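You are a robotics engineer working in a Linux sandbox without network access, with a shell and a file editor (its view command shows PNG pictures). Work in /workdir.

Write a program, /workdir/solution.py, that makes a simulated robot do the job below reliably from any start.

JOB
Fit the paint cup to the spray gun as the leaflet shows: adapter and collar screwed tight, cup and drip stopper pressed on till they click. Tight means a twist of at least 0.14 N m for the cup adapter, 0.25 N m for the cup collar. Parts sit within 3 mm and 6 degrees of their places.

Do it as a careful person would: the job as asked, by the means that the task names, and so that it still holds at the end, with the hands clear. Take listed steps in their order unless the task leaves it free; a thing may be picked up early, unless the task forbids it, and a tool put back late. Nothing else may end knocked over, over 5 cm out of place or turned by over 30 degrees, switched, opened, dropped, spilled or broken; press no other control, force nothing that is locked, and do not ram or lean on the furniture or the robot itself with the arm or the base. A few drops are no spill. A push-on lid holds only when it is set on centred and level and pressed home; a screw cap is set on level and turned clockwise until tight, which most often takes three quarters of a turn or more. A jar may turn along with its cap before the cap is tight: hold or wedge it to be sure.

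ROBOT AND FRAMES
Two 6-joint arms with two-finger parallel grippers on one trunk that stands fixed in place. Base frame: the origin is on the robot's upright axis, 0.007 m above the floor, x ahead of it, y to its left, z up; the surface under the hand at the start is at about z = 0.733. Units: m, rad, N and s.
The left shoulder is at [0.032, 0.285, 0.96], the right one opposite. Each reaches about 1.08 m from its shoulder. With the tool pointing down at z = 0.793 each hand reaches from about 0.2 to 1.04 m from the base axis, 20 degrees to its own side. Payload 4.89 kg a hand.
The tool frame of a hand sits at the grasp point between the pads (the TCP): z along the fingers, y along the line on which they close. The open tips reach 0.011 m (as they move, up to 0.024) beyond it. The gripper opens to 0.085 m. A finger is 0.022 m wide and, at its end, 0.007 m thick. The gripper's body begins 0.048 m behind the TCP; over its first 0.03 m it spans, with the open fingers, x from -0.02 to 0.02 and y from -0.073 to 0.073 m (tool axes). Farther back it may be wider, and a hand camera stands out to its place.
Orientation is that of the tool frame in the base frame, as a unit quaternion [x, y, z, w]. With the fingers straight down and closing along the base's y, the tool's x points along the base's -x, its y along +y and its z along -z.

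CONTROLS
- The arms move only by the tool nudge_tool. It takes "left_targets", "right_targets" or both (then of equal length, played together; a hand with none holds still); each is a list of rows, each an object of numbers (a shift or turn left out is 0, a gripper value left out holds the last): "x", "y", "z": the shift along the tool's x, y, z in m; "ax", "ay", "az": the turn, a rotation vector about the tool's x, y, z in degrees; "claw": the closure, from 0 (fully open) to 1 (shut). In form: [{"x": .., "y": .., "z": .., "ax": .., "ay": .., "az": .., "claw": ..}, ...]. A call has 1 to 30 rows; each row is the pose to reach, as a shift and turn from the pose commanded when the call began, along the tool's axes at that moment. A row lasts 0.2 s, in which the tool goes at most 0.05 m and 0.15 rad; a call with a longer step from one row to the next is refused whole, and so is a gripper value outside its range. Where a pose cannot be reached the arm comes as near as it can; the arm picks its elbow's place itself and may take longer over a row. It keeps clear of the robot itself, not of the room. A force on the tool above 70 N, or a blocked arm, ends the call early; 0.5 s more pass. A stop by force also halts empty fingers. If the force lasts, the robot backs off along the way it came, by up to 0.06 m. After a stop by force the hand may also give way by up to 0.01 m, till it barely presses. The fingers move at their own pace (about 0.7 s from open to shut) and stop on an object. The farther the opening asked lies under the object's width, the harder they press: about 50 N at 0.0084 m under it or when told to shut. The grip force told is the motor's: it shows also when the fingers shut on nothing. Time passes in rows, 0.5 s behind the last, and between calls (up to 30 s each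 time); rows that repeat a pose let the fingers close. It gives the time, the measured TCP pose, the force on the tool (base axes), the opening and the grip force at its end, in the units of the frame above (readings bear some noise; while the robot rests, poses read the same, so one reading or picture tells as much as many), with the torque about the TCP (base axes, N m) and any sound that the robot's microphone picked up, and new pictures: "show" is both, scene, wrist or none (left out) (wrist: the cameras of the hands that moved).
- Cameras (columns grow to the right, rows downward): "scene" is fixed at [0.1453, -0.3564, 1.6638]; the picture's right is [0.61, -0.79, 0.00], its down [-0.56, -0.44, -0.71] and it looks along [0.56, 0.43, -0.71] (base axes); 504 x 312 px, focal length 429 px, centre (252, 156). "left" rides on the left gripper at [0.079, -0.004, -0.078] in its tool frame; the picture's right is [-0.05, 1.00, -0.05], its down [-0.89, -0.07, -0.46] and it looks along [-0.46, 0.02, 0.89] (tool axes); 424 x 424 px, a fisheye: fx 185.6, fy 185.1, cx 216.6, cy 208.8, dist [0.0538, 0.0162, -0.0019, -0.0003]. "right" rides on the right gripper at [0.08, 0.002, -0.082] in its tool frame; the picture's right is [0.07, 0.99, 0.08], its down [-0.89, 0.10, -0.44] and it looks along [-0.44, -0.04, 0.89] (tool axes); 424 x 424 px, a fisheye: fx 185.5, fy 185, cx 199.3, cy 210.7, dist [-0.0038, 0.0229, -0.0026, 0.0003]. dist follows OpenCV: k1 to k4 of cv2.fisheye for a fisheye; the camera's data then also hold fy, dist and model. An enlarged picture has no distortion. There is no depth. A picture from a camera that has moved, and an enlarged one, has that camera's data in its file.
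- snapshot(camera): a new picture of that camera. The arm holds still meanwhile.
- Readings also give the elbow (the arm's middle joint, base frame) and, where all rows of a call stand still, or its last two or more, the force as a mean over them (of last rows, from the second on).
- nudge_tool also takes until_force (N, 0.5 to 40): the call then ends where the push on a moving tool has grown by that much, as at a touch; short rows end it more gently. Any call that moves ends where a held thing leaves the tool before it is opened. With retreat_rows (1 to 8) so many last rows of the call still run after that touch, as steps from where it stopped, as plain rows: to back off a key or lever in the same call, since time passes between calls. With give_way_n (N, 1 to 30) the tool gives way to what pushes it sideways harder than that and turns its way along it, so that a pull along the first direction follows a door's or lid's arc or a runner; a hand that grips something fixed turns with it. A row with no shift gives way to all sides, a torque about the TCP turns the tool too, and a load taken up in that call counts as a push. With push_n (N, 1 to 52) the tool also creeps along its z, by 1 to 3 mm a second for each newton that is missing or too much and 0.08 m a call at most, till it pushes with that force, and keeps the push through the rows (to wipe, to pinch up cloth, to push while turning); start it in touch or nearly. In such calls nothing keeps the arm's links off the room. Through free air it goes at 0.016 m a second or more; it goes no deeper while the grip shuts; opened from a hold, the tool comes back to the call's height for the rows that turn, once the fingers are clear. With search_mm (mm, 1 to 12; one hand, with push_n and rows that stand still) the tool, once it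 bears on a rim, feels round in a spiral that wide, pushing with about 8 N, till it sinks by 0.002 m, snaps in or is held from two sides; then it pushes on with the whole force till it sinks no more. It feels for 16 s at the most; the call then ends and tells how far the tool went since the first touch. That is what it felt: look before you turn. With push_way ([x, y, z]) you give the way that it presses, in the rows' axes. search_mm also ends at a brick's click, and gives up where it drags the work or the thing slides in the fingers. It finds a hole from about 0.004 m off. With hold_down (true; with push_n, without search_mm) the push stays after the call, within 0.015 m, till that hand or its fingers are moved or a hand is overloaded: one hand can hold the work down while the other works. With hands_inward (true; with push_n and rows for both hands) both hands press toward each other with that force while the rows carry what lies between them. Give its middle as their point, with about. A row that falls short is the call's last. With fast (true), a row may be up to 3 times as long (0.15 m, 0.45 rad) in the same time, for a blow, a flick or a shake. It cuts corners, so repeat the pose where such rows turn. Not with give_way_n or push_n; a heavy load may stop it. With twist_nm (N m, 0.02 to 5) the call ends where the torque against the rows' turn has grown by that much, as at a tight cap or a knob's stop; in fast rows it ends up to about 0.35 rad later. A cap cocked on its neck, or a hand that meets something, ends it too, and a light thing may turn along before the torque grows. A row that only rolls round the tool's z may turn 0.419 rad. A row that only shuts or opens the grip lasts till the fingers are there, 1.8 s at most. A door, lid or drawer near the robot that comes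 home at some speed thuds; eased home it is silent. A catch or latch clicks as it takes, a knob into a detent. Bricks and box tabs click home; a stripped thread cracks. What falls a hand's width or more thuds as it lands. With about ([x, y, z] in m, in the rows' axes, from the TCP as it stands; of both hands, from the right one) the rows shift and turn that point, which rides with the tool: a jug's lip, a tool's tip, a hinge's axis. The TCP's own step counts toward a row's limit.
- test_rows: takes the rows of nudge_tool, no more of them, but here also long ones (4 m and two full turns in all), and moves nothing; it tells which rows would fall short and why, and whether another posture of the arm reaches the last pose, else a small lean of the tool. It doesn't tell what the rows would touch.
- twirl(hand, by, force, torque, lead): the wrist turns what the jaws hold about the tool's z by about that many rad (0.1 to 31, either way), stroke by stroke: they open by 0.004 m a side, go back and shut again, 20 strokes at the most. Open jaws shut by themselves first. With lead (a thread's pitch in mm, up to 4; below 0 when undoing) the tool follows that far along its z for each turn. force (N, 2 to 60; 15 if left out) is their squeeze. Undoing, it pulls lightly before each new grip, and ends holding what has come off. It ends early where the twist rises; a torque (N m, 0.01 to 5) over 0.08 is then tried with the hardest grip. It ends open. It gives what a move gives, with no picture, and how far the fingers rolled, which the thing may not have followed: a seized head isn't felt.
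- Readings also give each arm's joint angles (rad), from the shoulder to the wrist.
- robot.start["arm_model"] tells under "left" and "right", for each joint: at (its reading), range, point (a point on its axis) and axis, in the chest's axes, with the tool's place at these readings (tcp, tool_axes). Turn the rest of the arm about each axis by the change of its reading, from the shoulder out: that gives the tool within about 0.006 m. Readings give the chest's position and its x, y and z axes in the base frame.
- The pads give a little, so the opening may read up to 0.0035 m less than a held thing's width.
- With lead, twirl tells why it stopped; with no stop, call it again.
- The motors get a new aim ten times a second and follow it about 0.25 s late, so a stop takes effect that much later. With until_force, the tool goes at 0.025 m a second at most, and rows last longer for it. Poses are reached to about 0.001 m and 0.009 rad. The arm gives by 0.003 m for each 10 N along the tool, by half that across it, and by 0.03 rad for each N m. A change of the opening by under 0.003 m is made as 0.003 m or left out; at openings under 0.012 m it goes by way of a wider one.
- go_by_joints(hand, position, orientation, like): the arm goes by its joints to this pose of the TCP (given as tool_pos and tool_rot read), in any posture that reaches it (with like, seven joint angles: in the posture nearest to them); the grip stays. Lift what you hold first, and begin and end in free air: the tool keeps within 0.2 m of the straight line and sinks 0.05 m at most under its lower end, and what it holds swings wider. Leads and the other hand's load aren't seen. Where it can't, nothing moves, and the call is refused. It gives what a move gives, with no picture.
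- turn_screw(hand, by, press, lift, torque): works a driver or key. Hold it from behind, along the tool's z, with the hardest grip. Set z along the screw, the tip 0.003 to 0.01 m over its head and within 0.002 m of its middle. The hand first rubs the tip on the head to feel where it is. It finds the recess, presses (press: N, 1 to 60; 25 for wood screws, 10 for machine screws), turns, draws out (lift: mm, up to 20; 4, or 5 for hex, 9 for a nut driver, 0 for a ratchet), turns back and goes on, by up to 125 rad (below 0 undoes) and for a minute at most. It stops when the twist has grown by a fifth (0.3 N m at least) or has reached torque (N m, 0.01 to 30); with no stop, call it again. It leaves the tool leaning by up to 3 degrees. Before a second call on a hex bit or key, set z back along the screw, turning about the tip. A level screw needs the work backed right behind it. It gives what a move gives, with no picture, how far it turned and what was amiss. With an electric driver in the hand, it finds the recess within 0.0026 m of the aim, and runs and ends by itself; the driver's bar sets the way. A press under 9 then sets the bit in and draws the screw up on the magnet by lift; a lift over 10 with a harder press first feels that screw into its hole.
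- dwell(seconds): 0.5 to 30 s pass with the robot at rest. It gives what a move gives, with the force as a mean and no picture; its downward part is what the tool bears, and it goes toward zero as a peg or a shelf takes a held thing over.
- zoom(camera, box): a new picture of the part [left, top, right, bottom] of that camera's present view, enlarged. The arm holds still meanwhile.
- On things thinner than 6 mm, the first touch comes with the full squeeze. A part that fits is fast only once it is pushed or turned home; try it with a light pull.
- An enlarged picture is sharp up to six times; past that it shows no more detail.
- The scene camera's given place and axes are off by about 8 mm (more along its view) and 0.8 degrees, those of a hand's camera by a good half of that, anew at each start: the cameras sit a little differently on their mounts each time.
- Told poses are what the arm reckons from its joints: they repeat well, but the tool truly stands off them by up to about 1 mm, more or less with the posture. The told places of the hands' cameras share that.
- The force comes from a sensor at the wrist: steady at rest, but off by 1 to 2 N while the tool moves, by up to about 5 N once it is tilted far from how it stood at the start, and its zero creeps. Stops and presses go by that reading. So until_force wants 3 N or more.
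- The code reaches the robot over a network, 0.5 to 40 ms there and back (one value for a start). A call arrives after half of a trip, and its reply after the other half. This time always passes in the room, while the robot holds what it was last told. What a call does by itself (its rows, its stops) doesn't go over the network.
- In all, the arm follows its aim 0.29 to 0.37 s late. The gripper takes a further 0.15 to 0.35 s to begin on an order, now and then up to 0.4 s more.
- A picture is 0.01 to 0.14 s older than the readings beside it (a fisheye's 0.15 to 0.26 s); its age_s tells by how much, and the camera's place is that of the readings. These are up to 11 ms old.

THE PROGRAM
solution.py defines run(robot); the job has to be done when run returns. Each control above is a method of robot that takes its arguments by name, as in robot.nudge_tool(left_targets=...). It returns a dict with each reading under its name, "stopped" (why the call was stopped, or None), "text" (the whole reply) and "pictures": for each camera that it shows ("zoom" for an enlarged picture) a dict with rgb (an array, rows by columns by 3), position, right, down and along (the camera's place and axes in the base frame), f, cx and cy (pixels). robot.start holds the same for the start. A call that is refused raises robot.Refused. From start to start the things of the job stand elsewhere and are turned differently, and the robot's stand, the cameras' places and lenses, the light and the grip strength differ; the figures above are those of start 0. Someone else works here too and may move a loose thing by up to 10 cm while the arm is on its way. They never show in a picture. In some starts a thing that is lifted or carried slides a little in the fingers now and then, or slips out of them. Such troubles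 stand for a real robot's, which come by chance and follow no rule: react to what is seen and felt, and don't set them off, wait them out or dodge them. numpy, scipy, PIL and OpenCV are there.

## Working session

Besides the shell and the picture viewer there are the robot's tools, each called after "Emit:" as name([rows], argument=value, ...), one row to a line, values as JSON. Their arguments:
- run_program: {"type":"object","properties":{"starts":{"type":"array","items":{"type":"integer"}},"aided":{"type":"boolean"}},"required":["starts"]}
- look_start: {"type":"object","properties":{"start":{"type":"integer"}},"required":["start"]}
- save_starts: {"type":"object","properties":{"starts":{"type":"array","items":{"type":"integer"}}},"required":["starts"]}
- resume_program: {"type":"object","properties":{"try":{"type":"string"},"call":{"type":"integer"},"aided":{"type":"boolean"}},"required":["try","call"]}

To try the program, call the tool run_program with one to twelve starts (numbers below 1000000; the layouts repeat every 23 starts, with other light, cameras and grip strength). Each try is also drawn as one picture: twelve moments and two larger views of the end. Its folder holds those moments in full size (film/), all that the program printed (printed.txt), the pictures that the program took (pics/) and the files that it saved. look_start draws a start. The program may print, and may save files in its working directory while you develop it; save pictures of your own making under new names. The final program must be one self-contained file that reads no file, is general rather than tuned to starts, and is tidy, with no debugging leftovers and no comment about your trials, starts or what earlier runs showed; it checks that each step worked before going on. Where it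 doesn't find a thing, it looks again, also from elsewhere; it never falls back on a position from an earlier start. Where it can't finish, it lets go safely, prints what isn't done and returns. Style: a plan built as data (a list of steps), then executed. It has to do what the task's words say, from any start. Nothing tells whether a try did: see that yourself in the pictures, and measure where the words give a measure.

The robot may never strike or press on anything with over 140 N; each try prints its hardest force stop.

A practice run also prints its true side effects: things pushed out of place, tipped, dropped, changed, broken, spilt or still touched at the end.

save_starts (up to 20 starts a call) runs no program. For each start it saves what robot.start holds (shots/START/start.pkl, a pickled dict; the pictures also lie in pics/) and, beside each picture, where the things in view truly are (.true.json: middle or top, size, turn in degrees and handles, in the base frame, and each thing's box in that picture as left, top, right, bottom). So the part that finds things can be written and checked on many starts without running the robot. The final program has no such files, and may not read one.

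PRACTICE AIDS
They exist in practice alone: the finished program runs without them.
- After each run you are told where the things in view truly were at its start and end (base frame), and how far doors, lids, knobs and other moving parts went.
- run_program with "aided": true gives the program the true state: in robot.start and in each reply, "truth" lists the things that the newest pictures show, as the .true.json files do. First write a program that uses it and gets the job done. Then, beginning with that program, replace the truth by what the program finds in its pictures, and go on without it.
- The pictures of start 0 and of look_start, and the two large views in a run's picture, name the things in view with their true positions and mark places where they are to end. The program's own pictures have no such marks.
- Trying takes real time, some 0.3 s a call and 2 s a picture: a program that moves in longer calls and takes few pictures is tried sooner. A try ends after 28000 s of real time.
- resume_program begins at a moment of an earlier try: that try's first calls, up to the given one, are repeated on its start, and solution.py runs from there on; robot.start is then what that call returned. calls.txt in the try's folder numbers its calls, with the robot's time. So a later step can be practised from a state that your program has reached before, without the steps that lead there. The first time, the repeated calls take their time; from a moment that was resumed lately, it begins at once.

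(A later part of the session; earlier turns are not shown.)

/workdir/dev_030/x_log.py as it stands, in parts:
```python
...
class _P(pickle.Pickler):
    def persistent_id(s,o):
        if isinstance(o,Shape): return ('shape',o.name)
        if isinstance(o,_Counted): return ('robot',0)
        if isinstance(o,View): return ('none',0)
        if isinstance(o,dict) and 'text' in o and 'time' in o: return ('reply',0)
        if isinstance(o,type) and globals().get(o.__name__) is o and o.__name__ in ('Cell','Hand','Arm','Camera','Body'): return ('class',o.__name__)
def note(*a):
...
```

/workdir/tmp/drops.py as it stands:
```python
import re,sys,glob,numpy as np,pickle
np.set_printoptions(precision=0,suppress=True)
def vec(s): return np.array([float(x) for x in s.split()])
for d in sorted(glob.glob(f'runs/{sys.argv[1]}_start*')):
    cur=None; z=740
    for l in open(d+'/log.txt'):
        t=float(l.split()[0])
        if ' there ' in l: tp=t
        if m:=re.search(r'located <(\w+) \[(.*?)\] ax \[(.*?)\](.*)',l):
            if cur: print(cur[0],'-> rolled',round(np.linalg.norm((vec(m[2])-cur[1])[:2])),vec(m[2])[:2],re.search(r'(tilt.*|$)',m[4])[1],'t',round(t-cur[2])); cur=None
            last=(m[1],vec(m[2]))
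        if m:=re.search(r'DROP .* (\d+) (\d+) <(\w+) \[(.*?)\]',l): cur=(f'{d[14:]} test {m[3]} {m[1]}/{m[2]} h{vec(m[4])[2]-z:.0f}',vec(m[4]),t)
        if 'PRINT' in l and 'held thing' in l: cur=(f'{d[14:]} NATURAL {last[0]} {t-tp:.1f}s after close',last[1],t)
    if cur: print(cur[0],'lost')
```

Emit:
run_program(starts=[17,2,7,10,11,12,15,16,18,19,13,14], aided=true)

```text
start 17: the program ran to its end; ended at 1539 s after 876 calls; force stops 0; side effects: cup stopper on the floor; picture: runs/031_start17/film.png
truly, at the start (base frame, m): inlet strainer middle [0.685, 0.047, 0.755], turned 7.0 degrees; cup sieve middle [0.976, 0.071, 0.751], turned 11.0 degrees; cup lid middle [0.834, 0.186, 0.755], turned 132.0 degrees; cup adapter middle [0.74, 0.384, 0.753], turned -100.0 degrees; paint cup middle [0.748, -0.163, 0.764], turned -72.0 degrees; cup collar middle [0.913, -0.338, 0.752], turned -41.0 degrees; cup holder middle [0.693, 0.287, 0.748], turned -64.0 degrees
truly, at the end (base frame, m): cup lid middle [0.876, 0.08, 0.971], turned 172.0 degrees; cup adapter middle [0.877, 0.079, 0.874], turned 157.0 degrees; paint cup middle [0.877, 0.079, 0.915], turned -150.0 degrees; cup collar middle [0.877, 0.079, 0.956], turned 173.0 degrees
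Setback: dropped for the test
Setback: the cup sieve is no longer where it was
Setback: dropped for the test
Setback: dropped for the test
Setback: the drip stopper is not to be found
Setback: the drip stopper is not to be found
Setback: the drip stopper is not to be found
Setback: the drip stopper is not to be found
Setback: the drip stopper is not to be found
Setback: the drip stopper is not to be found
Setback: the drip stopper is not to be found
Setback: the drip stopper is not to be found
Setback: the drip stopper is not to be found
Not done: set the drip stopper into the lid; press the drip stopper in till it clicks

start 2: the program ran to its end; ended at 1622 s after 894 calls; force stops 0; side effects: cup lid on the floor; picture: runs/031_start2/film.png
truly, at the start (base frame, m): cup sieve middle [0.691, 0.325, 0.743], turned -100.0 degrees; cup lid middle [0.715, 0.047, 0.746], turned -56.0 degrees; cup adapter middle [0.915, 0.261, 0.745], turned -22.0 degrees; paint cup middle [0.712, 0.159, 0.755], turned -178.0 degrees; cup collar middle [0.832, 0.062, 0.744], turned -64.0 degrees; drip stopper middle [0.757, -0.009, 0.739], turned -89.0 degrees
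truly, at the end (base frame, m): inlet strainer middle [0.903, 0.156, 0.865], turned -69.0 degrees; cup sieve middle [0.902, 0.156, 0.936], turned 173.0 degrees; cup lid middle [0.668, 0.253, 0.007], turned 115.0 degrees; cup adapter middle [0.903, 0.156, 0.862], turned -82.0 degrees; paint cup middle [0.903, 0.156, 0.902], turned 148.0 degrees; cup collar middle [0.832, 0.062, 0.744], turned -64.0 degrees; drip stopper middle [0.757, -0.009, 0.739], turned -89.0 degrees
Setback: dropped for the test
Setback: the left hand did not get there: stopped in row 6 (left hand): the held thing left the tool
Setback: the right hand did not get there: stopped in row 14 (right hand): the held thing left the tool
Setback: dropped for the test
Setback: dropped for the test
Setback: the cup lid is not to be found
Setback: the cup lid is not to be found
Setback: the cup lid is not to be found
Setback: the cup lid is not to be found
Setback: the cup lid is not to be found
Setback: the cup lid is not to be found
Setback: the cup lid is not to be found
Setback: the cup lid is not to be found
Not done: put the lid on; set the collar on the cup; screw the collar tight; set the drip stopper into the lid; press the drip stopper in till it clicks

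start 7: the program ran to its end; ended at 1158 s after 675 calls; force stops 0; side effects: cup sieve on the floor; picture: runs/031_start7/film.png
truly, at the start (base frame, m): inlet strainer middle [0.779, 0.055, 0.762], turned -147.0 degrees; cup sieve middle [0.739, -0.036, 0.757], turned -33.0 degrees; cup lid middle [0.901, -0.253, 0.761], turned 176.0 degrees; cup adapter middle [0.649, -0.077, 0.759], turned -45.0 degrees; paint cup middle [0.77, 0.245, 0.771], turned 86.0 degrees; cup collar middle [0.73, -0.138, 0.758], turned 22.0 degrees; drip stopper middle [0.986, -0.027, 0.753], turned -170.0 degrees
truly, at the end (base frame, m): inlet strainer middle [0.853, -0.042, 0.892], turned -157.0 degrees; cup sieve middle [-0.104, -1.062, 0.017], turned -117.0 degrees; cup lid middle [0.901, -0.253, 0.761], turned 176.0 degrees; cup adapter middle [0.854, -0.042, 0.889], turned -34.0 degrees; paint cup middle [0.854, -0.042, 0.933], turned 143.0 degrees; cup collar middle [0.73, -0.138, 0.758], turned 22.0 degrees; drip stopper middle [0.986, -0.027, 0.753], turned -170.0 degrees
Setback: dropped for the test
Setback: the right hand did not get there: stopped in row 11 (right hand): the held thing left the tool
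Setback: dropped for the test
Setback: the cup sieve is not to be found
Setback: the cup sieve is not to be found
Setback: the cup sieve is not to be found
Setback: the cup sieve is not to be found
Setback: the cup sieve is not to be found
Setback: the cup sieve is not to be found
Setback: the cup sieve is not to be found
Setback: the cup sieve is not to be found
Setback: the cup sieve is not to be found
Not done: put the sieve into the cup; put the lid on; set the collar on the cup; screw the collar tight; set the drip stopper into the lid; press the drip stopper in till it clicks

start 10: the program ran to its end; ended at 1185 s after 635 calls; force stops 0; side effects: none; picture: runs/031_start10/film.png
truly, at the start (base frame, m): cup sieve middle [0.687, -0.456, 0.75], turned 47.0 degrees; cup lid middle [0.773, -0.351, 0.754], turned 7.0 degrees; cup adapter middle [0.967, -0.216, 0.752], turned 151.0 degrees; paint cup middle [0.817, -0.148, 0.764], turned -109.0 degrees; cup collar middle [0.79, -0.456, 0.751], turned 58.0 degrees; drip stopper middle [0.826, 0.0, 0.746], turned 3.0 degrees
truly, at the end (base frame, m): cup sieve middle [0.896, -0.314, 0.961], turned 56.0 degrees; cup lid middle [0.896, -0.313, 0.982], turned -66.0 degrees; paint cup middle [0.895, -0.313, 0.923], turned 126.0 degrees; cup collar middle [0.895, -0.313, 0.966], turned -74.0 degrees; drip stopper middle [1.09, 0.06, 0.748], turned 155.0 degrees
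Setback: the right hand did not get there: stopped in row 19 (right hand): the held thing left the tool
Setback: dropped for the test
Setback: dropped for the test
Setback: dropped for the test
Setback: dropped for the test
Setback: there is no way to take the drip stopper
Setback: there is no way to take the drip stopper
Setback: there is no way to take the drip stopper
Setback: there is no way to take the drip stopper
Setback: there is no way to take the drip stopper
Setback: there is no way to take the drip stopper
Setback: there is no way to take the drip stopper
Setback: there is no way to take the drip stopper
Not done: set the drip stopper into the lid; press the drip stopper in till it clicks

start 11: the program ran to its end; ended at 1249 s after 705 calls; force stops 0; side effects: none; picture: runs/031_start11/film.png
truly, at the start (base frame, m): inlet strainer middle [0.8, 0.046, 0.751], turned -56.0 degrees; cup sieve middle [0.627, -0.208, 0.747], turned 74.0 degrees; cup lid middle [0.766, -0.402, 0.75], turned 114.0 degrees; cup adapter middle [0.736, 0.026, 0.749], turned -175.0 degrees; paint cup middle [0.743, 0.34, 0.76], turned -158.0 degrees; cup collar middle [0.883, -0.3, 0.748], turned -167.0 degrees; cup holder middle [0.78, 0.217, 0.743], turned -122.0 degrees
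truly, at the end (base frame, m): inlet strainer middle [0.835, -0.043, 0.874], turned 133.0 degrees; cup sieve middle [0.834, -0.043, 0.949], turned 27.0 degrees; cup lid middle [0.833, -0.043, 0.969], turned 140.0 degrees; cup adapter middle [0.835, -0.043, 0.871], turned -68.0 degrees; paint cup middle [0.835, -0.043, 0.913], turned 167.0 degrees; cup collar middle [0.821, -0.044, 0.968], turned -145.0 degrees
Setback: dropped for the test
Setback: dropped for the test
Setback: the cup collar is not to be found
Setback: the cup collar is not to be found
Setback: the cup collar is not to be found
Setback: the cup collar is not to be found
Setback: the cup collar is not to be found
Setback: the cup collar is not to be found
Setback: the cup collar is not to be found
Setback: the cup collar is not to be found
Not done: set the collar on the cup; screw the collar tight; set the drip stopper into the lid; press the drip stopper in till it clicks

start 12: the program ran to its end; ended at 1272 s after 783 calls; force stops 0; side effects: none; picture: runs/031_start12/film.png
truly, at the start (base frame, m): inlet strainer middle [0.93, 0.149, 0.757], turned -152.0 degrees; cup sieve middle [0.791, -0.181, 0.753], turned 61.0 degrees; cup lid middle [0.702, -0.102, 0.757], turned 24.0 degrees; cup adapter middle [0.805, -0.289, 0.755], turned -11.0 degrees; paint cup middle [0.742, 0.145, 0.767], turned -8.0 degrees; cup collar middle [0.692, -0.378, 0.754], turned 130.0 degrees; drip stopper middle [0.922, 0.26, 0.749], turned -98.0 degrees
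truly, at the end (base frame, m): inlet strainer middle [0.88, -0.057, 0.884], turned -139.0 degrees; cup sieve middle [0.879, -0.057, 0.961], turned -4.0 degrees; cup lid middle [0.878, -0.058, 0.981], turned 44.0 degrees; cup adapter middle [0.88, -0.057, 0.881], turned -133.0 degrees; paint cup middle [0.88, -0.057, 0.923], turned 173.0 degrees; cup collar middle [0.871, -0.062, 0.98], turned 154.0 degrees; drip stopper middle [0.922, 0.26, 0.749], turned -98.0 degrees
Setback: dropped for the test
Setback: dropped for the test
Setback: dropped for the test
Setback: dropped for the test
Setback: dropped for the test
Setback: the cup collar is not to be found
Setback: the cup collar is not to be found
Setback: the cup collar is not to be found
Setback: the cup collar is not to be found
Setback: the cup collar is not to be found
Setback: the cup collar is not to be found
Setback: the cup collar is not to be found
Setback: the cup collar is not to be found
Not done: set the collar on the cup; screw the collar tight; set the drip stopper into the lid; press the drip stopper in till it clicks

start 15: the program ran to its end; ended at 1471 s after 815 calls; force stops 0; side effects: none; picture: runs/031_start15/film.png
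truly, at the start (base frame, m): inlet strainer middle [0.884, 0.178, 0.75], turned -110.0 degrees; cup sieve middle [0.645, 0.127, 0.746], turned 35.0 degrees; cup lid middle [0.73, -0.078, 0.75], turned 54.0 degrees; cup adapter middle [0.795, -0.1, 0.748], turned 91.0 degrees; paint cup middle [0.706, 0.005, 0.759], turned 154.0 degrees; cup collar middle [0.747, -0.186, 0.747], turned -103.0 degrees; cup holder middle [0.811, 0.374, 0.743], turned -82.0 degrees
truly, at the end (base frame, m): inlet strainer middle [0.848, 0.102, 0.866], turned 140.0 degrees; cup sieve middle [0.848, 0.102, 0.937], turned 76.0 degrees; cup lid middle [0.765, -0.139, 0.756], turned 48.0 degrees; cup adapter middle [0.848, 0.103, 0.864], turned 36.0 degrees; paint cup middle [0.848, 0.103, 0.903], turned 165.0 degrees; cup collar middle [0.747, -0.187, 0.747], turned -103.0 degrees
Setback: dropped for the test
Setback: dropped for the test
Setback: the cup adapter is not to be found
Setback: dropped for the test
Setback: dropped for the test
Setback: the cup lid is not to be found
Setback: the cup lid is not to be found
Setback: the cup lid is not to be found
Setback: the cup lid is not to be found
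Setback: the cup lid is not to be found
Setback: the cup lid is not to be found
Setback: the cup lid is not to be found
Setback: the cup lid is not to be found
Not done: put the lid on; set the collar on the cup; screw the collar tight; set the drip stopper into the lid; press the drip stopper in till it clicks

start 16: the program ran to its end; ended at 1827 s after 892 calls; force stops 0; side effects: none; picture: runs/031_start16/film.png
truly, at the start (base frame, m): inlet strainer middle [0.645, 0.204, 0.763], turned 148.0 degrees; cup sieve middle [0.757, 0.075, 0.759], turned 174.0 degrees; cup lid middle [0.847, -0.053, 0.762], turned 62.0 degrees; cup adapter middle [0.728, 0.287, 0.761], turned -83.0 degrees; paint cup middle [0.647, 0.401, 0.772], turned 15.0 degrees; cup collar middle [0.711, -0.179, 0.76], turned 41.0 degrees; drip stopper middle [0.691, 0.176, 0.755], turned 2.0 degrees; cup holder middle [0.816, 0.339, 0.755], turned -63.0 degrees
truly, at the end (base frame, m): inlet strainer middle [0.858, 0.089, 0.885], turned 84.0 degrees; cup sieve middle [0.857, 0.09, 0.958], turned -26.0 degrees; cup lid middle [0.857, 0.09, 0.978], turned 151.0 degrees; cup adapter middle [0.857, 0.09, 0.882], turned 38.0 degrees; paint cup middle [0.857, 0.09, 0.923], turned -48.0 degrees; cup collar middle [0.857, 0.09, 0.963], turned -146.0 degrees; drip stopper middle [0.857, 0.09, 0.996], turned -161.0 degrees
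Setback: dropped for the test
Setback: dropped for the test
Setback: dropped for the test
Setback: dropped for the test
Setback: dropped for the test
Setback: the cup collar does not go into its seat
Setback: the cup collar does not go into its seat
Setback: the cup collar does not go into its seat
Setback: the cup collar does not go into its seat
Done: the cup is fitted.

start 18: the program ran to its end; ended at 1048 s after 550 calls; force stops 0; side effects: none; picture: runs/031_start18/film.png
truly, at the start (base frame, m): inlet strainer middle [0.865, -0.037, 0.763], turned 29.0 degrees; cup sieve middle [0.737, 0.199, 0.758], turned 61.0 degrees; cup lid middle [0.819, 0.505, 0.762], turned -162.0 degrees; cup adapter middle [0.656, 0.187, 0.761], turned 4.0 degrees; paint cup middle [0.556, 0.42, 0.772], turned 138.0 degrees; cup collar middle [0.712, 0.033, 0.759], turned 96.0 degrees; drip stopper middle [0.624, 0.516, 0.754], turned 176.0 degrees; cup holder middle [0.707, 0.468, 0.755], turned -96.0 degrees
truly, at the end (base frame, m): inlet strainer middle [0.817, 0.234, 0.894], turned 135.0 degrees; cup sieve middle [0.817, 0.234, 0.973], turned 36.0 degrees; cup lid middle [0.816, 0.234, 0.994], turned -180.0 degrees; cup adapter middle [0.817, 0.234, 0.891], turned -174.0 degrees; paint cup middle [0.817, 0.234, 0.935], turned -166.0 degrees; cup collar middle [0.817, 0.234, 0.978], turned -101.0 degrees; drip stopper middle [0.816, 0.234, 1.013], turned -165.0 degrees
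Setback: dropped for the test
Setback: dropped for the test
Setback: the left hand did not get there: stopped in row 8 (left hand): the held thing left the tool
Setback: the left hand did not get there: stopped in row 4 (left hand): the held thing left the tool
Done: the cup is fitted.

start 19: the program ran to its end; ended at 1137 s after 638 calls; force stops 0; side effects: cup sieve on the floor; picture: runs/031_start19/film.png
truly, at the start (base frame, m): 
truly, at the end (base frame, m): inlet strainer middle [0.851, 0.115, 0.88], turned -68.0 degrees; cup sieve middle [0.451, 0.064, 0.008], turned -136.0 degrees; cup lid middle [0.881, 0.223, 0.752], turned 58.0 degrees; cup adapter middle [0.851, 0.115, 0.877], turned 151.0 degrees; paint cup middle [0.851, 0.115, 0.92], turned 51.0 degrees; cup collar middle [0.775, 0.092, 0.749], turned -58.0 degrees; drip stopper middle [0.939, -0.024, 0.744], turned 46.0 degrees
Setback: dropped for the test
Setback: the paint cup is no longer where it was
Setback: dropped for the test
Setback: dropped for the test
Setback: the cup sieve is not to be found
Setback: the cup sieve is not to be found
Setback: the cup sieve is not to be found
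Setback: the cup sieve is not to be found
Setback: the cup sieve is not to be found
Setback: the cup sieve is not to be found
Setback: the cup sieve is not to be found
Setback: the cup sieve is not to be found
Not done: put the sieve into the cup; put the lid on; set the collar on the cup; screw the collar tight; set the drip stopper into the lid; press the drip stopper in till it clicks

start 13: the program crashed; ended at 920 s after 519 calls; force stops 0; side effects: none; picture: runs/031_start13/film.png
truly, at the start (base frame, m): inlet strainer middle [0.643, -0.007, 0.748], turned -19.0 degrees; cup sieve middle [0.771, -0.292, 0.744], turned -95.0 degrees; cup lid middle [0.814, -0.428, 0.748], turned 174.0 degrees; cup adapter middle [0.632, -0.179, 0.746], turned -40.0 degrees; paint cup middle [0.906, -0.004, 0.756], turned 24.0 degrees; cup collar middle [0.663, -0.364, 0.745], turned -145.0 degrees; drip stopper middle [0.773, -0.068, 0.74], turned 139.0 degrees; cup holder middle [0.813, 0.098, 0.741], turned -89.0 degrees
truly, at the end (base frame, m): cup sieve middle [0.838, -0.134, 0.929], turned -136.0 degrees; cup lid middle [0.838, -0.134, 0.947], turned -147.0 degrees; cup adapter middle [0.837, -0.135, 0.858], turned 87.0 degrees; paint cup middle [0.837, -0.135, 0.896], turned -179.0 degrees; cup collar middle [0.837, -0.135, 0.933], turned 25.0 degrees; drip stopper middle [0.776, -0.073, 0.743], turned -27.0 degrees; cup holder middle [0.813, 0.098, 0.741], turned -89.0 degrees; leaflet middle [1.07, -0.131, 0.877], turned -95.0 degrees
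Setback: dropped for the test
Setback: dropped for the test
Traceback (most recent call last):
  File "solution.py", line 1899, in run
    try: _run(_Counted(robot))
         ~~~~^^^^^^^^^^^^^^^^^
  File "solution.py", line 1827, in run
    note('STEP', step.text)  #DBG
    ~~~~^^^^^^^^^^^^^^^^^^^
  File "solution.py", line 1863, in note
    with open(f'state{_T[2]}.pkl','wb') as f: _P(f).dump((a[1],sys._getframe(1).f_locals['cell']))
                                              ~~~~~~~~~~^^^^^^^^^^^^^^^^^^^^^^^^^^^^^^^^^^^^^^^^^^
_pickle.PicklingError: Can't pickle <class '<run_path>.Grip'>: import of module '<run_path>' failed

start 14: the program ran to its end; ended at 1007 s after 526 calls; force stops 0; side effects: none; picture: runs/031_start14/film.png
truly, at the start (base frame, m): inlet strainer middle [0.721, 0.218, 0.763], turned -166.0 degrees; cup sieve middle [0.664, 0.147, 0.759], turned -179.0 degrees; cup lid middle [0.88, 0.105, 0.762], turned 14.0 degrees; cup adapter middle [0.71, 0.639, 0.761], turned 61.0 degrees; paint cup middle [0.607, 0.515, 0.772], turned -1.0 degrees; cup collar middle [0.657, 0.348, 0.76], turned 85.0 degrees; drip stopper middle [0.771, 0.59, 0.754], turned 150.0 degrees
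truly, at the end (base frame, m): cup sieve middle [0.793, 0.297, 0.965], turned -176.0 degrees; cup lid middle [0.793, 0.297, 0.986], turned 43.0 degrees; cup adapter middle [0.794, 0.297, 0.886], turned 173.0 degrees; paint cup middle [0.794, 0.297, 0.928], turned -13.0 degrees; cup collar middle [0.794, 0.297, 0.97], turned 29.0 degrees; drip stopper middle [0.793, 0.297, 1.004], turned -103.0 degrees
Setback: dropped for the test
Setback: the left hand did not get there: stopped in row 10 (left hand): the held thing left the tool
Setback: dropped for the test
Setback: dropped for the test
Done: the cup is fitted.
```

```bash
cd /workdir && sed -i "s/('Cell','Hand','Arm','Camera','Body')/('Cell','Hand','Arm','Camera','Body','Grip')/" dev/x_log.py; python tmp/drops.py 031; python tmp/drops.py 030 | grep NAT; python tmp/drops.py 027 | grep NAT
```

```text
10 NATURAL strainer 8.0s after close -> rolled 39 [ 835. -198.]  t 24
10 test cup 4/28 h189 -> rolled 30 [ 861. -137.]  t 21
10 test lid 8/16 h304 -> rolled 126 [ 758. -297.]  t 24
10 test collar 3/13 h290 -> rolled 171 [ 792. -485.] tilt 0/0) t 28
10 test stopper 19/33 h239 -> rolled 333 [1090.   61.]  t 72
11 test strainer 7/23 h174 -> rolled 69 [739.   6.] tilt 90/89) t 25
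11 test collar 10/13 h259 lost
12 test strainer 10/12 h179 -> rolled 263 [653.  74.] tilt 90/90) t 91
12 test cup 17/20 h198 -> rolled 1 [881. -57.] tilt 0/0) t 24
12 test sieve 0/16 h229 -> rolled 54 [ 826. -194.] tilt 0/0) t 18
12 test lid 2/15 h225 -> rolled 96 [ 701. -104.] tilt 0/0) t 18
12 test collar 14/16 h270 lost
13 test lid 6/14 h272 -> rolled 406 [ 946. -525.] tilt 137/137) t 78
13 test stopper 1/21 h105 lost
14 test strainer 4/16 h177 -> rolled 112 [632. 254.] tilt 90/90) t 17
14 NATURAL cup 5.9s after close -> rolled 141 [752. 420.] tilt 90/90) t 16
14 test lid 0/16 h209 -> rolled 77 [873. 107.] tilt 0/0) t 30
14 test stopper 0/24 h176 -> rolled 261 [590. 714.] tilt 180/180) t 63
15 test strainer 4/27 h159 -> rolled 40 [874. 195.] tilt 90/89) t 18
15 test adapter 6/11 h165 -> rolled 184 [664. 104.] tilt 90/91) t 182
15 test sieve 3/16 h210 -> rolled 83 [678. 141.] tilt 0/0) t 18
15 test lid 1/12 h250 lost
16 test adapter 9/14 h182 -> rolled 156 [724. 169.] tilt 90/90) t 27
16 test cup 0/31 h138 -> rolled 397 [542. 699.] tilt 90/90) t 68
16 test sieve 4/11 h257 -> rolled 103 [756.  77.] tilt 0/0) t 23
16 test lid 4/15 h277 -> rolled 142 [752. -80.] tilt 0/0) t 34
16 test collar 1/14 h226 -> rolled 234 [ 690. -212.] tilt 180/0) t 98
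17 test adapter 8/16 h171 -> rolled 135 [818. 227.] tilt 180/180) t 24
17 test lid 10/15 h265 -> rolled 165 [761. 198.] tilt 137/137) t 22
17 test collar 3/17 h217 -> rolled 151 [ 914. -221.] tilt 0/0) t 18
18 test adapter 0/12 h175 -> rolled 70 [699. 188.] tilt 90/90) t 99
18 test collar 3/13 h305 -> rolled 190 [666.  70.] tilt 0/0) t 29
18 NATURAL collar 5.8s after close -> rolled 153 [662. 223.] tilt 0/0) t 57
18 NATURAL collar 4.8s after close -> rolled 24 [638. 224.] tilt 0/0) t 16
19 test strainer 13/14 h174 -> rolled 98 [760. 153.]  t 27
19 test cup 11/29 h170 -> rolled 515 [ 726. -512.] tilt 90/90) t 52
19 test sieve 1/15 h193 lost
2 test adapter 0/7 h163 -> rolled 87 [911. 242.] tilt 90/90) t 96
2 NATURAL adapter 3.4s after close -> rolled 6 [862. -69.] tilt 90/90) t 50
2 NATURAL cup 6.7s after close -> rolled 200 [727. 358.] tilt 90/90) t 80
2 test sieve 0/15 h152 -> rolled 186 [628. 317.] tilt 0/0) t 18
2 test lid 7/14 h250 lost
7 test strainer 4/12 h212 -> rolled 159 [726.  62.] tilt 90/90) t 29
7 NATURAL adapter 7.4s after close -> rolled 71 [670. -10.] tilt 90/90) t 20
7 test cup 1/22 h119 -> rolled 55 [820. 147.] tilt 180/180) t 19
10 NATURAL adapter 4.9s after close -> rolled 20 [ 917. -213.]  t 17
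2 NATURAL adapter 3.2s after close -> rolled 5 [910. 258.] tilt 90/90) t 17
7 NATURAL strainer 5.4s after close -> rolled 65 [799.  -6.] tilt 90/90) t 26
7 NATURAL lid 3.0s after close -> rolled 5 [ 897. -256.] tilt 0/0) t 15
7 NATURAL lid 5.5s after close -> rolled 96 [ 907. -160.] tilt 137/131) t 22
10 NATURAL strainer 7.7s after close -> rolled 63 [ 840. -274.]  t 52
10 NATURAL adapter 4.8s after close lost
14 NATURAL lid 11.0s after close lost
8 NATURAL cup 3.6s after close -> rolled 168 [656. 360.] tilt 90/90) t 70
```

```bash
cd /workdir && for s in 11 12; do grep -A9 -E 'DROP cup collar' runs/031_start$s/log.txt | tail -6 | cut -c1-130 | head -3; done; grep -E -A400 'DROP cup lid' runs/031_start15/log.txt | grep -E 'candidate|rival 0.[5-9]' | cut -c1-150 | head -6; for s in 15 18 2; do echo == $s; sed -n '/DROP cup adapter/,/located/p' runs/031_start$s/log.txt | grep -E 'candidate.*adapter|rival 0.[5-9]|rival 1|located' | cut -c1-150 | head -8; done; echo; sed -n '/DROP cup collar/,$p' runs/031_start16/log.txt | grep -E 'located|carry|load|touch|there' | cut -c1-150 | head -16
```

```text
 534.2 c306 v85    perch -4 0.1077 0.8685 [-0.1601  0.0556 -4.2975] 0.912
 534.2 c306 v85    perch 4 0.1295 0.8539 [0.1059 0.0506 5.6536] 2.923
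 534.2 c306 v85    perch 8 0.0881 0.8262 [ 0.0263 -0.2403  8.2113] 0.8849
 718.6 c437 v117    perch -4 0.1829 0.894 [-0.1924 -0.1837 -4.0057] 2.736
 718.6 c437 v117    perch 4 0.1292 0.9101 [-0.1476  0.0402  4.1215] 2.39
 718.6 c437 v117    perch 8 0.1435 0.8787 [ 0.1306 -0.1671 10.0793] 1.639
 839.4 c461 v164    candidate 0.5979 <lid [ 764.7 -148.6  735.1] ax [0. 0. 1.] x0.972> (true [0.3 9.6 6.5] tilt 24/0)
 839.4 c461 v164    candidate 0.219 <lid [988.5   8.6 735.1] ax [0. 0. 1.] x0.972> (true [-223.5 -147.6    6.5] tilt 24/0)
 854.7 c468 v166    rival 0.5149 0.2216 <lid [ 764.9 -134.9  761.1] ax [-0.333 -0.591 -0.735] x0.977>
 854.7 c468 v166    rival 0.5061 0.2092 <lid [ 764.1 -134.2  761.2] ax [-0.27  -0.624 -0.734] x0.973>
 854.7 c468 v166    rival 0.5247 0.2326 <lid [ 765.1 -134.9  761.1] ax [-0.355 -0.582 -0.731] x0.974>
 921.8 c506 v184    candidate 0.7479 <lid [ 769.3 -137.7  761.1] ax [-0.641 -0.233 -0.731] x0.972> (true [4.9 2.1 5.4] tilt 24/137)
== 15
 226.9 c132 v61    candidate 0.5928 <adapter [677.2 122.8 746.2] ax [-0.766 -0.643  0.   ] x0.972> (true [-0.4  1.4 -0.2] tilt 90/90)
 226.9 c132 v61    candidate 0.4281 <adapter [670.   13.  760.8] ax [ 0.  0. -1.] x0.972> (true [ -3. 103.  -2.] tilt 90/180)
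 226.9 c132 v61    candidate 0.3974 <adapter [1071.4  151.   746.2] ax [ 0.5   -0.866  0.   ] x0.972> (true [-410.9  -23.8   -0.2] tilt 90/90)
 234.8 c136 v63    rival 0.6038 0.4205 <adapter [664.2 103.2 746.2] ax [ 0.188  0.982 -0.004] x0.975>
 282.3 c169 v83    candidate 0.4319 <adapter [1013.8  373.6  746.2] ax [-0.5    0.866  0.   ] x0.972> (true [-340.3 -268.7   -0.2] tilt 90/90)
 282.3 c169 v83    candidate 0.4068 <adapter [1059.3  245.9  735.1] ax [0. 0. 1.] x0.972> (true [-392.3 -129.9   -2. ] tilt 90/0)
 282.3 c169 v83    candidate 0.4056 <adapter [665.5 113.5 735.1] ax [0. 0. 1.] x0.972> (true [ 1.5  2.5 -2. ] tilt 90/0)
 282.3 c169 v83    candidate 0.4419 <adapter [1013.8  373.6  746.2] ax [-0.5    0.866  0.   ] x0.972> (true [-340.3 -268.7   -0.2] tilt 90/90)
== 18
 196.6 c108 v53    candidate 0.4695 <adapter [1017.6  197.3  758.1] ax [-0.5    0.866  0.   ] x1.098> (true [-298.3  -27.9    0.9] tilt 90/90)
 196.6 c108 v53    candidate 0.4636 <adapter [708.8 172.9 758.1] ax [0.174 0.985 0.   ] x1.098> (true [ 0.7 -5.2  0.9] tilt 90/90)
 196.6 c108 v53    candidate 0.4152 <adapter [1010.1  238.2  758.1] ax [-0.174  0.985  0.   ] x1.098> (true [-295.6  -70.6    0.9] tilt 90/90)
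 212.2 c116 v57    rival 0.6473 0.4213 <adapter [699.  188.4 758.2] ax [ 0.892 -0.453 -0.004] x1.110>
 212.2 c116 v57    rival 0.567 0.3567 <adapter [698.5 188.1 758.3] ax [ 0.924 -0.383 -0.006] x1.102>
 212.2 c116 v57    rival 0.627 0.4039 <adapter [699.  188.1 758.1] ax [ 0.903 -0.429 -0.002] x1.108>
 258.3 c147 v75    candidate 0.4683 <adapter [699.4 180.4 758.1] ax [1. 0. 0.] x1.098> (true [-1.9  1.6  0.9] tilt 90/90)
 258.3 c147 v75    candidate 0.4239 <adapter [1163.3  479.3  758.1] ax [ 0.94  -0.342  0.   ] x1.098> (true [-465.  -292.4    0.9] tilt 90/90)
== 2
 179.7 c110 v55    candidate 0.5626 <adapter [899.3 230.9 743. ] ax [1. 0. 0.] x0.989> (true [-0.4 -0.9  0. ] tilt 90/90)
 179.7 c110 v55    candidate 0.389 <adapter [724.6  68.1 743. ] ax [ 0.5   -0.866  0.   ] x0.989> (true [180.9 173.3   0. ] tilt 90/90)
 179.7 c110 v55    candidate 0.3862 <adapter [1110.3  213.7  743. ] ax [-0.5    0.866  0.   ] x0.989> (true [-191.8    4.9    0. ] tilt 90/90)
 185.9 c114 v57    rival 0.6139 0.2988 <adapter [909.8 230.9 731.8] ax [0. 0. 1.] x0.987>
 185.9 c114 v57    rival 0.5757 0.3507 <adapter [911.3 242.7 742.9] ax [ 0.026 -1.     0.004] x0.985>
 185.9 c114 v57    rival 0.5735 0.3488 <adapter [911.3 242.6 742.8] ax [ 0.038 -0.999  0.002] x0.985>
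 232.1 c147 v77    candidate 0.487 <adapter [896.6 232.3 743. ] ax [1. 0. 0.] x0.989> (true [ 2.3 -2.3  0. ] tilt 90/90)
 232.1 c147 v77    candidate 0.3699 <adapter [847.1 189.3 743. ] ax [0.94  0.342 0.   ] x0.989> (true [52.6 36.3  0. ] tilt 90/90)

 879.4 c493 v147 located <collar [ 690.3 -211.6  745.8] ax [0. 0. 1.] x1.023> (true [1.7 0.6 1.8] tilt 180/0)
 879.4 c493 v147 carry 0.554 left None pick (h 171 lean -15 roll 0) place (h 90 lean -15 roll 0) seat <collar [ 7.1  0.  22.3] ax [-0.259  0.    -0.96
 896.2 c499 v148   there 0.6682 [2.158  0.2311 0.    ] (true [-0.4  0.4  1.8] tilt 180/0)
 899.0 c501 v149   there 0.3333 [ 0.6881 -0.4521  0.    ] (true [-1.1  0.8  1.8] tilt 180/0)
 907.1 c505 v150   load 0.3287 [-0.133  -0.3562  0.6782] 0.49 0.3287 prior (true [0.1 1.  1.8] tilt 180/0) seen (true [0.3 1.2 1.1] tilt 180/1)
 911.2 c507 v150   touch True [-0.0842  0.3613 13.7967]
 928.5 c508 v150   ! the left tool went since the first touch: [0.0034, -0.0023, 0.0004]
 930.8 c511 v151   load 0.3889 [-0.0624 -0.4877  0.4844] 0.4454 0.3889 prior (true [0.2 1.5 1.7] tilt 180/1) seen (true [0.3 1.9 1.2] tilt 180/1)
 934.3 c513 v151   touch True [ 0.2795 -0.1042 22.4985]
 952.1 c514 v151   ! the left tool went since the first touch: [0.0007, -0.002, 0.0001]
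 959.0 c515 v151   ! the left tool went since the first touch: [0.0018, 0.0025, -0.0001]
 961.5 c518 v152   load 0.3566 [-0.174  -0.6048  0.5769] 0.05234 0.3566 prior (true [0.  0.9 1.4] tilt 180/0) seen (true [0.2 1.5 0.9] tilt 180/0)
 966.6 c521 v152   touch True [ 0.7269  0.1914 13.5978]
 983.9 c522 v152   ! the left tool went since the first touch: [0.0025, -0.0025, 0.0]
 994.6 c528 v153   load 0.4752 [ 0.0758 -0.0836  0.5545] 0.1836 0.4752 prior (true [-1.2 -0.2  1.9] tilt 180/0) seen (true [-1.2 -0.1  1.4] tilt 180/0
1054.5 c567 v171 located <collar [669.1   1.4 746. ] ax [0. 0. 1.] x1.025> (true [-0.1  0.6  1.5] tilt 180/0)
```

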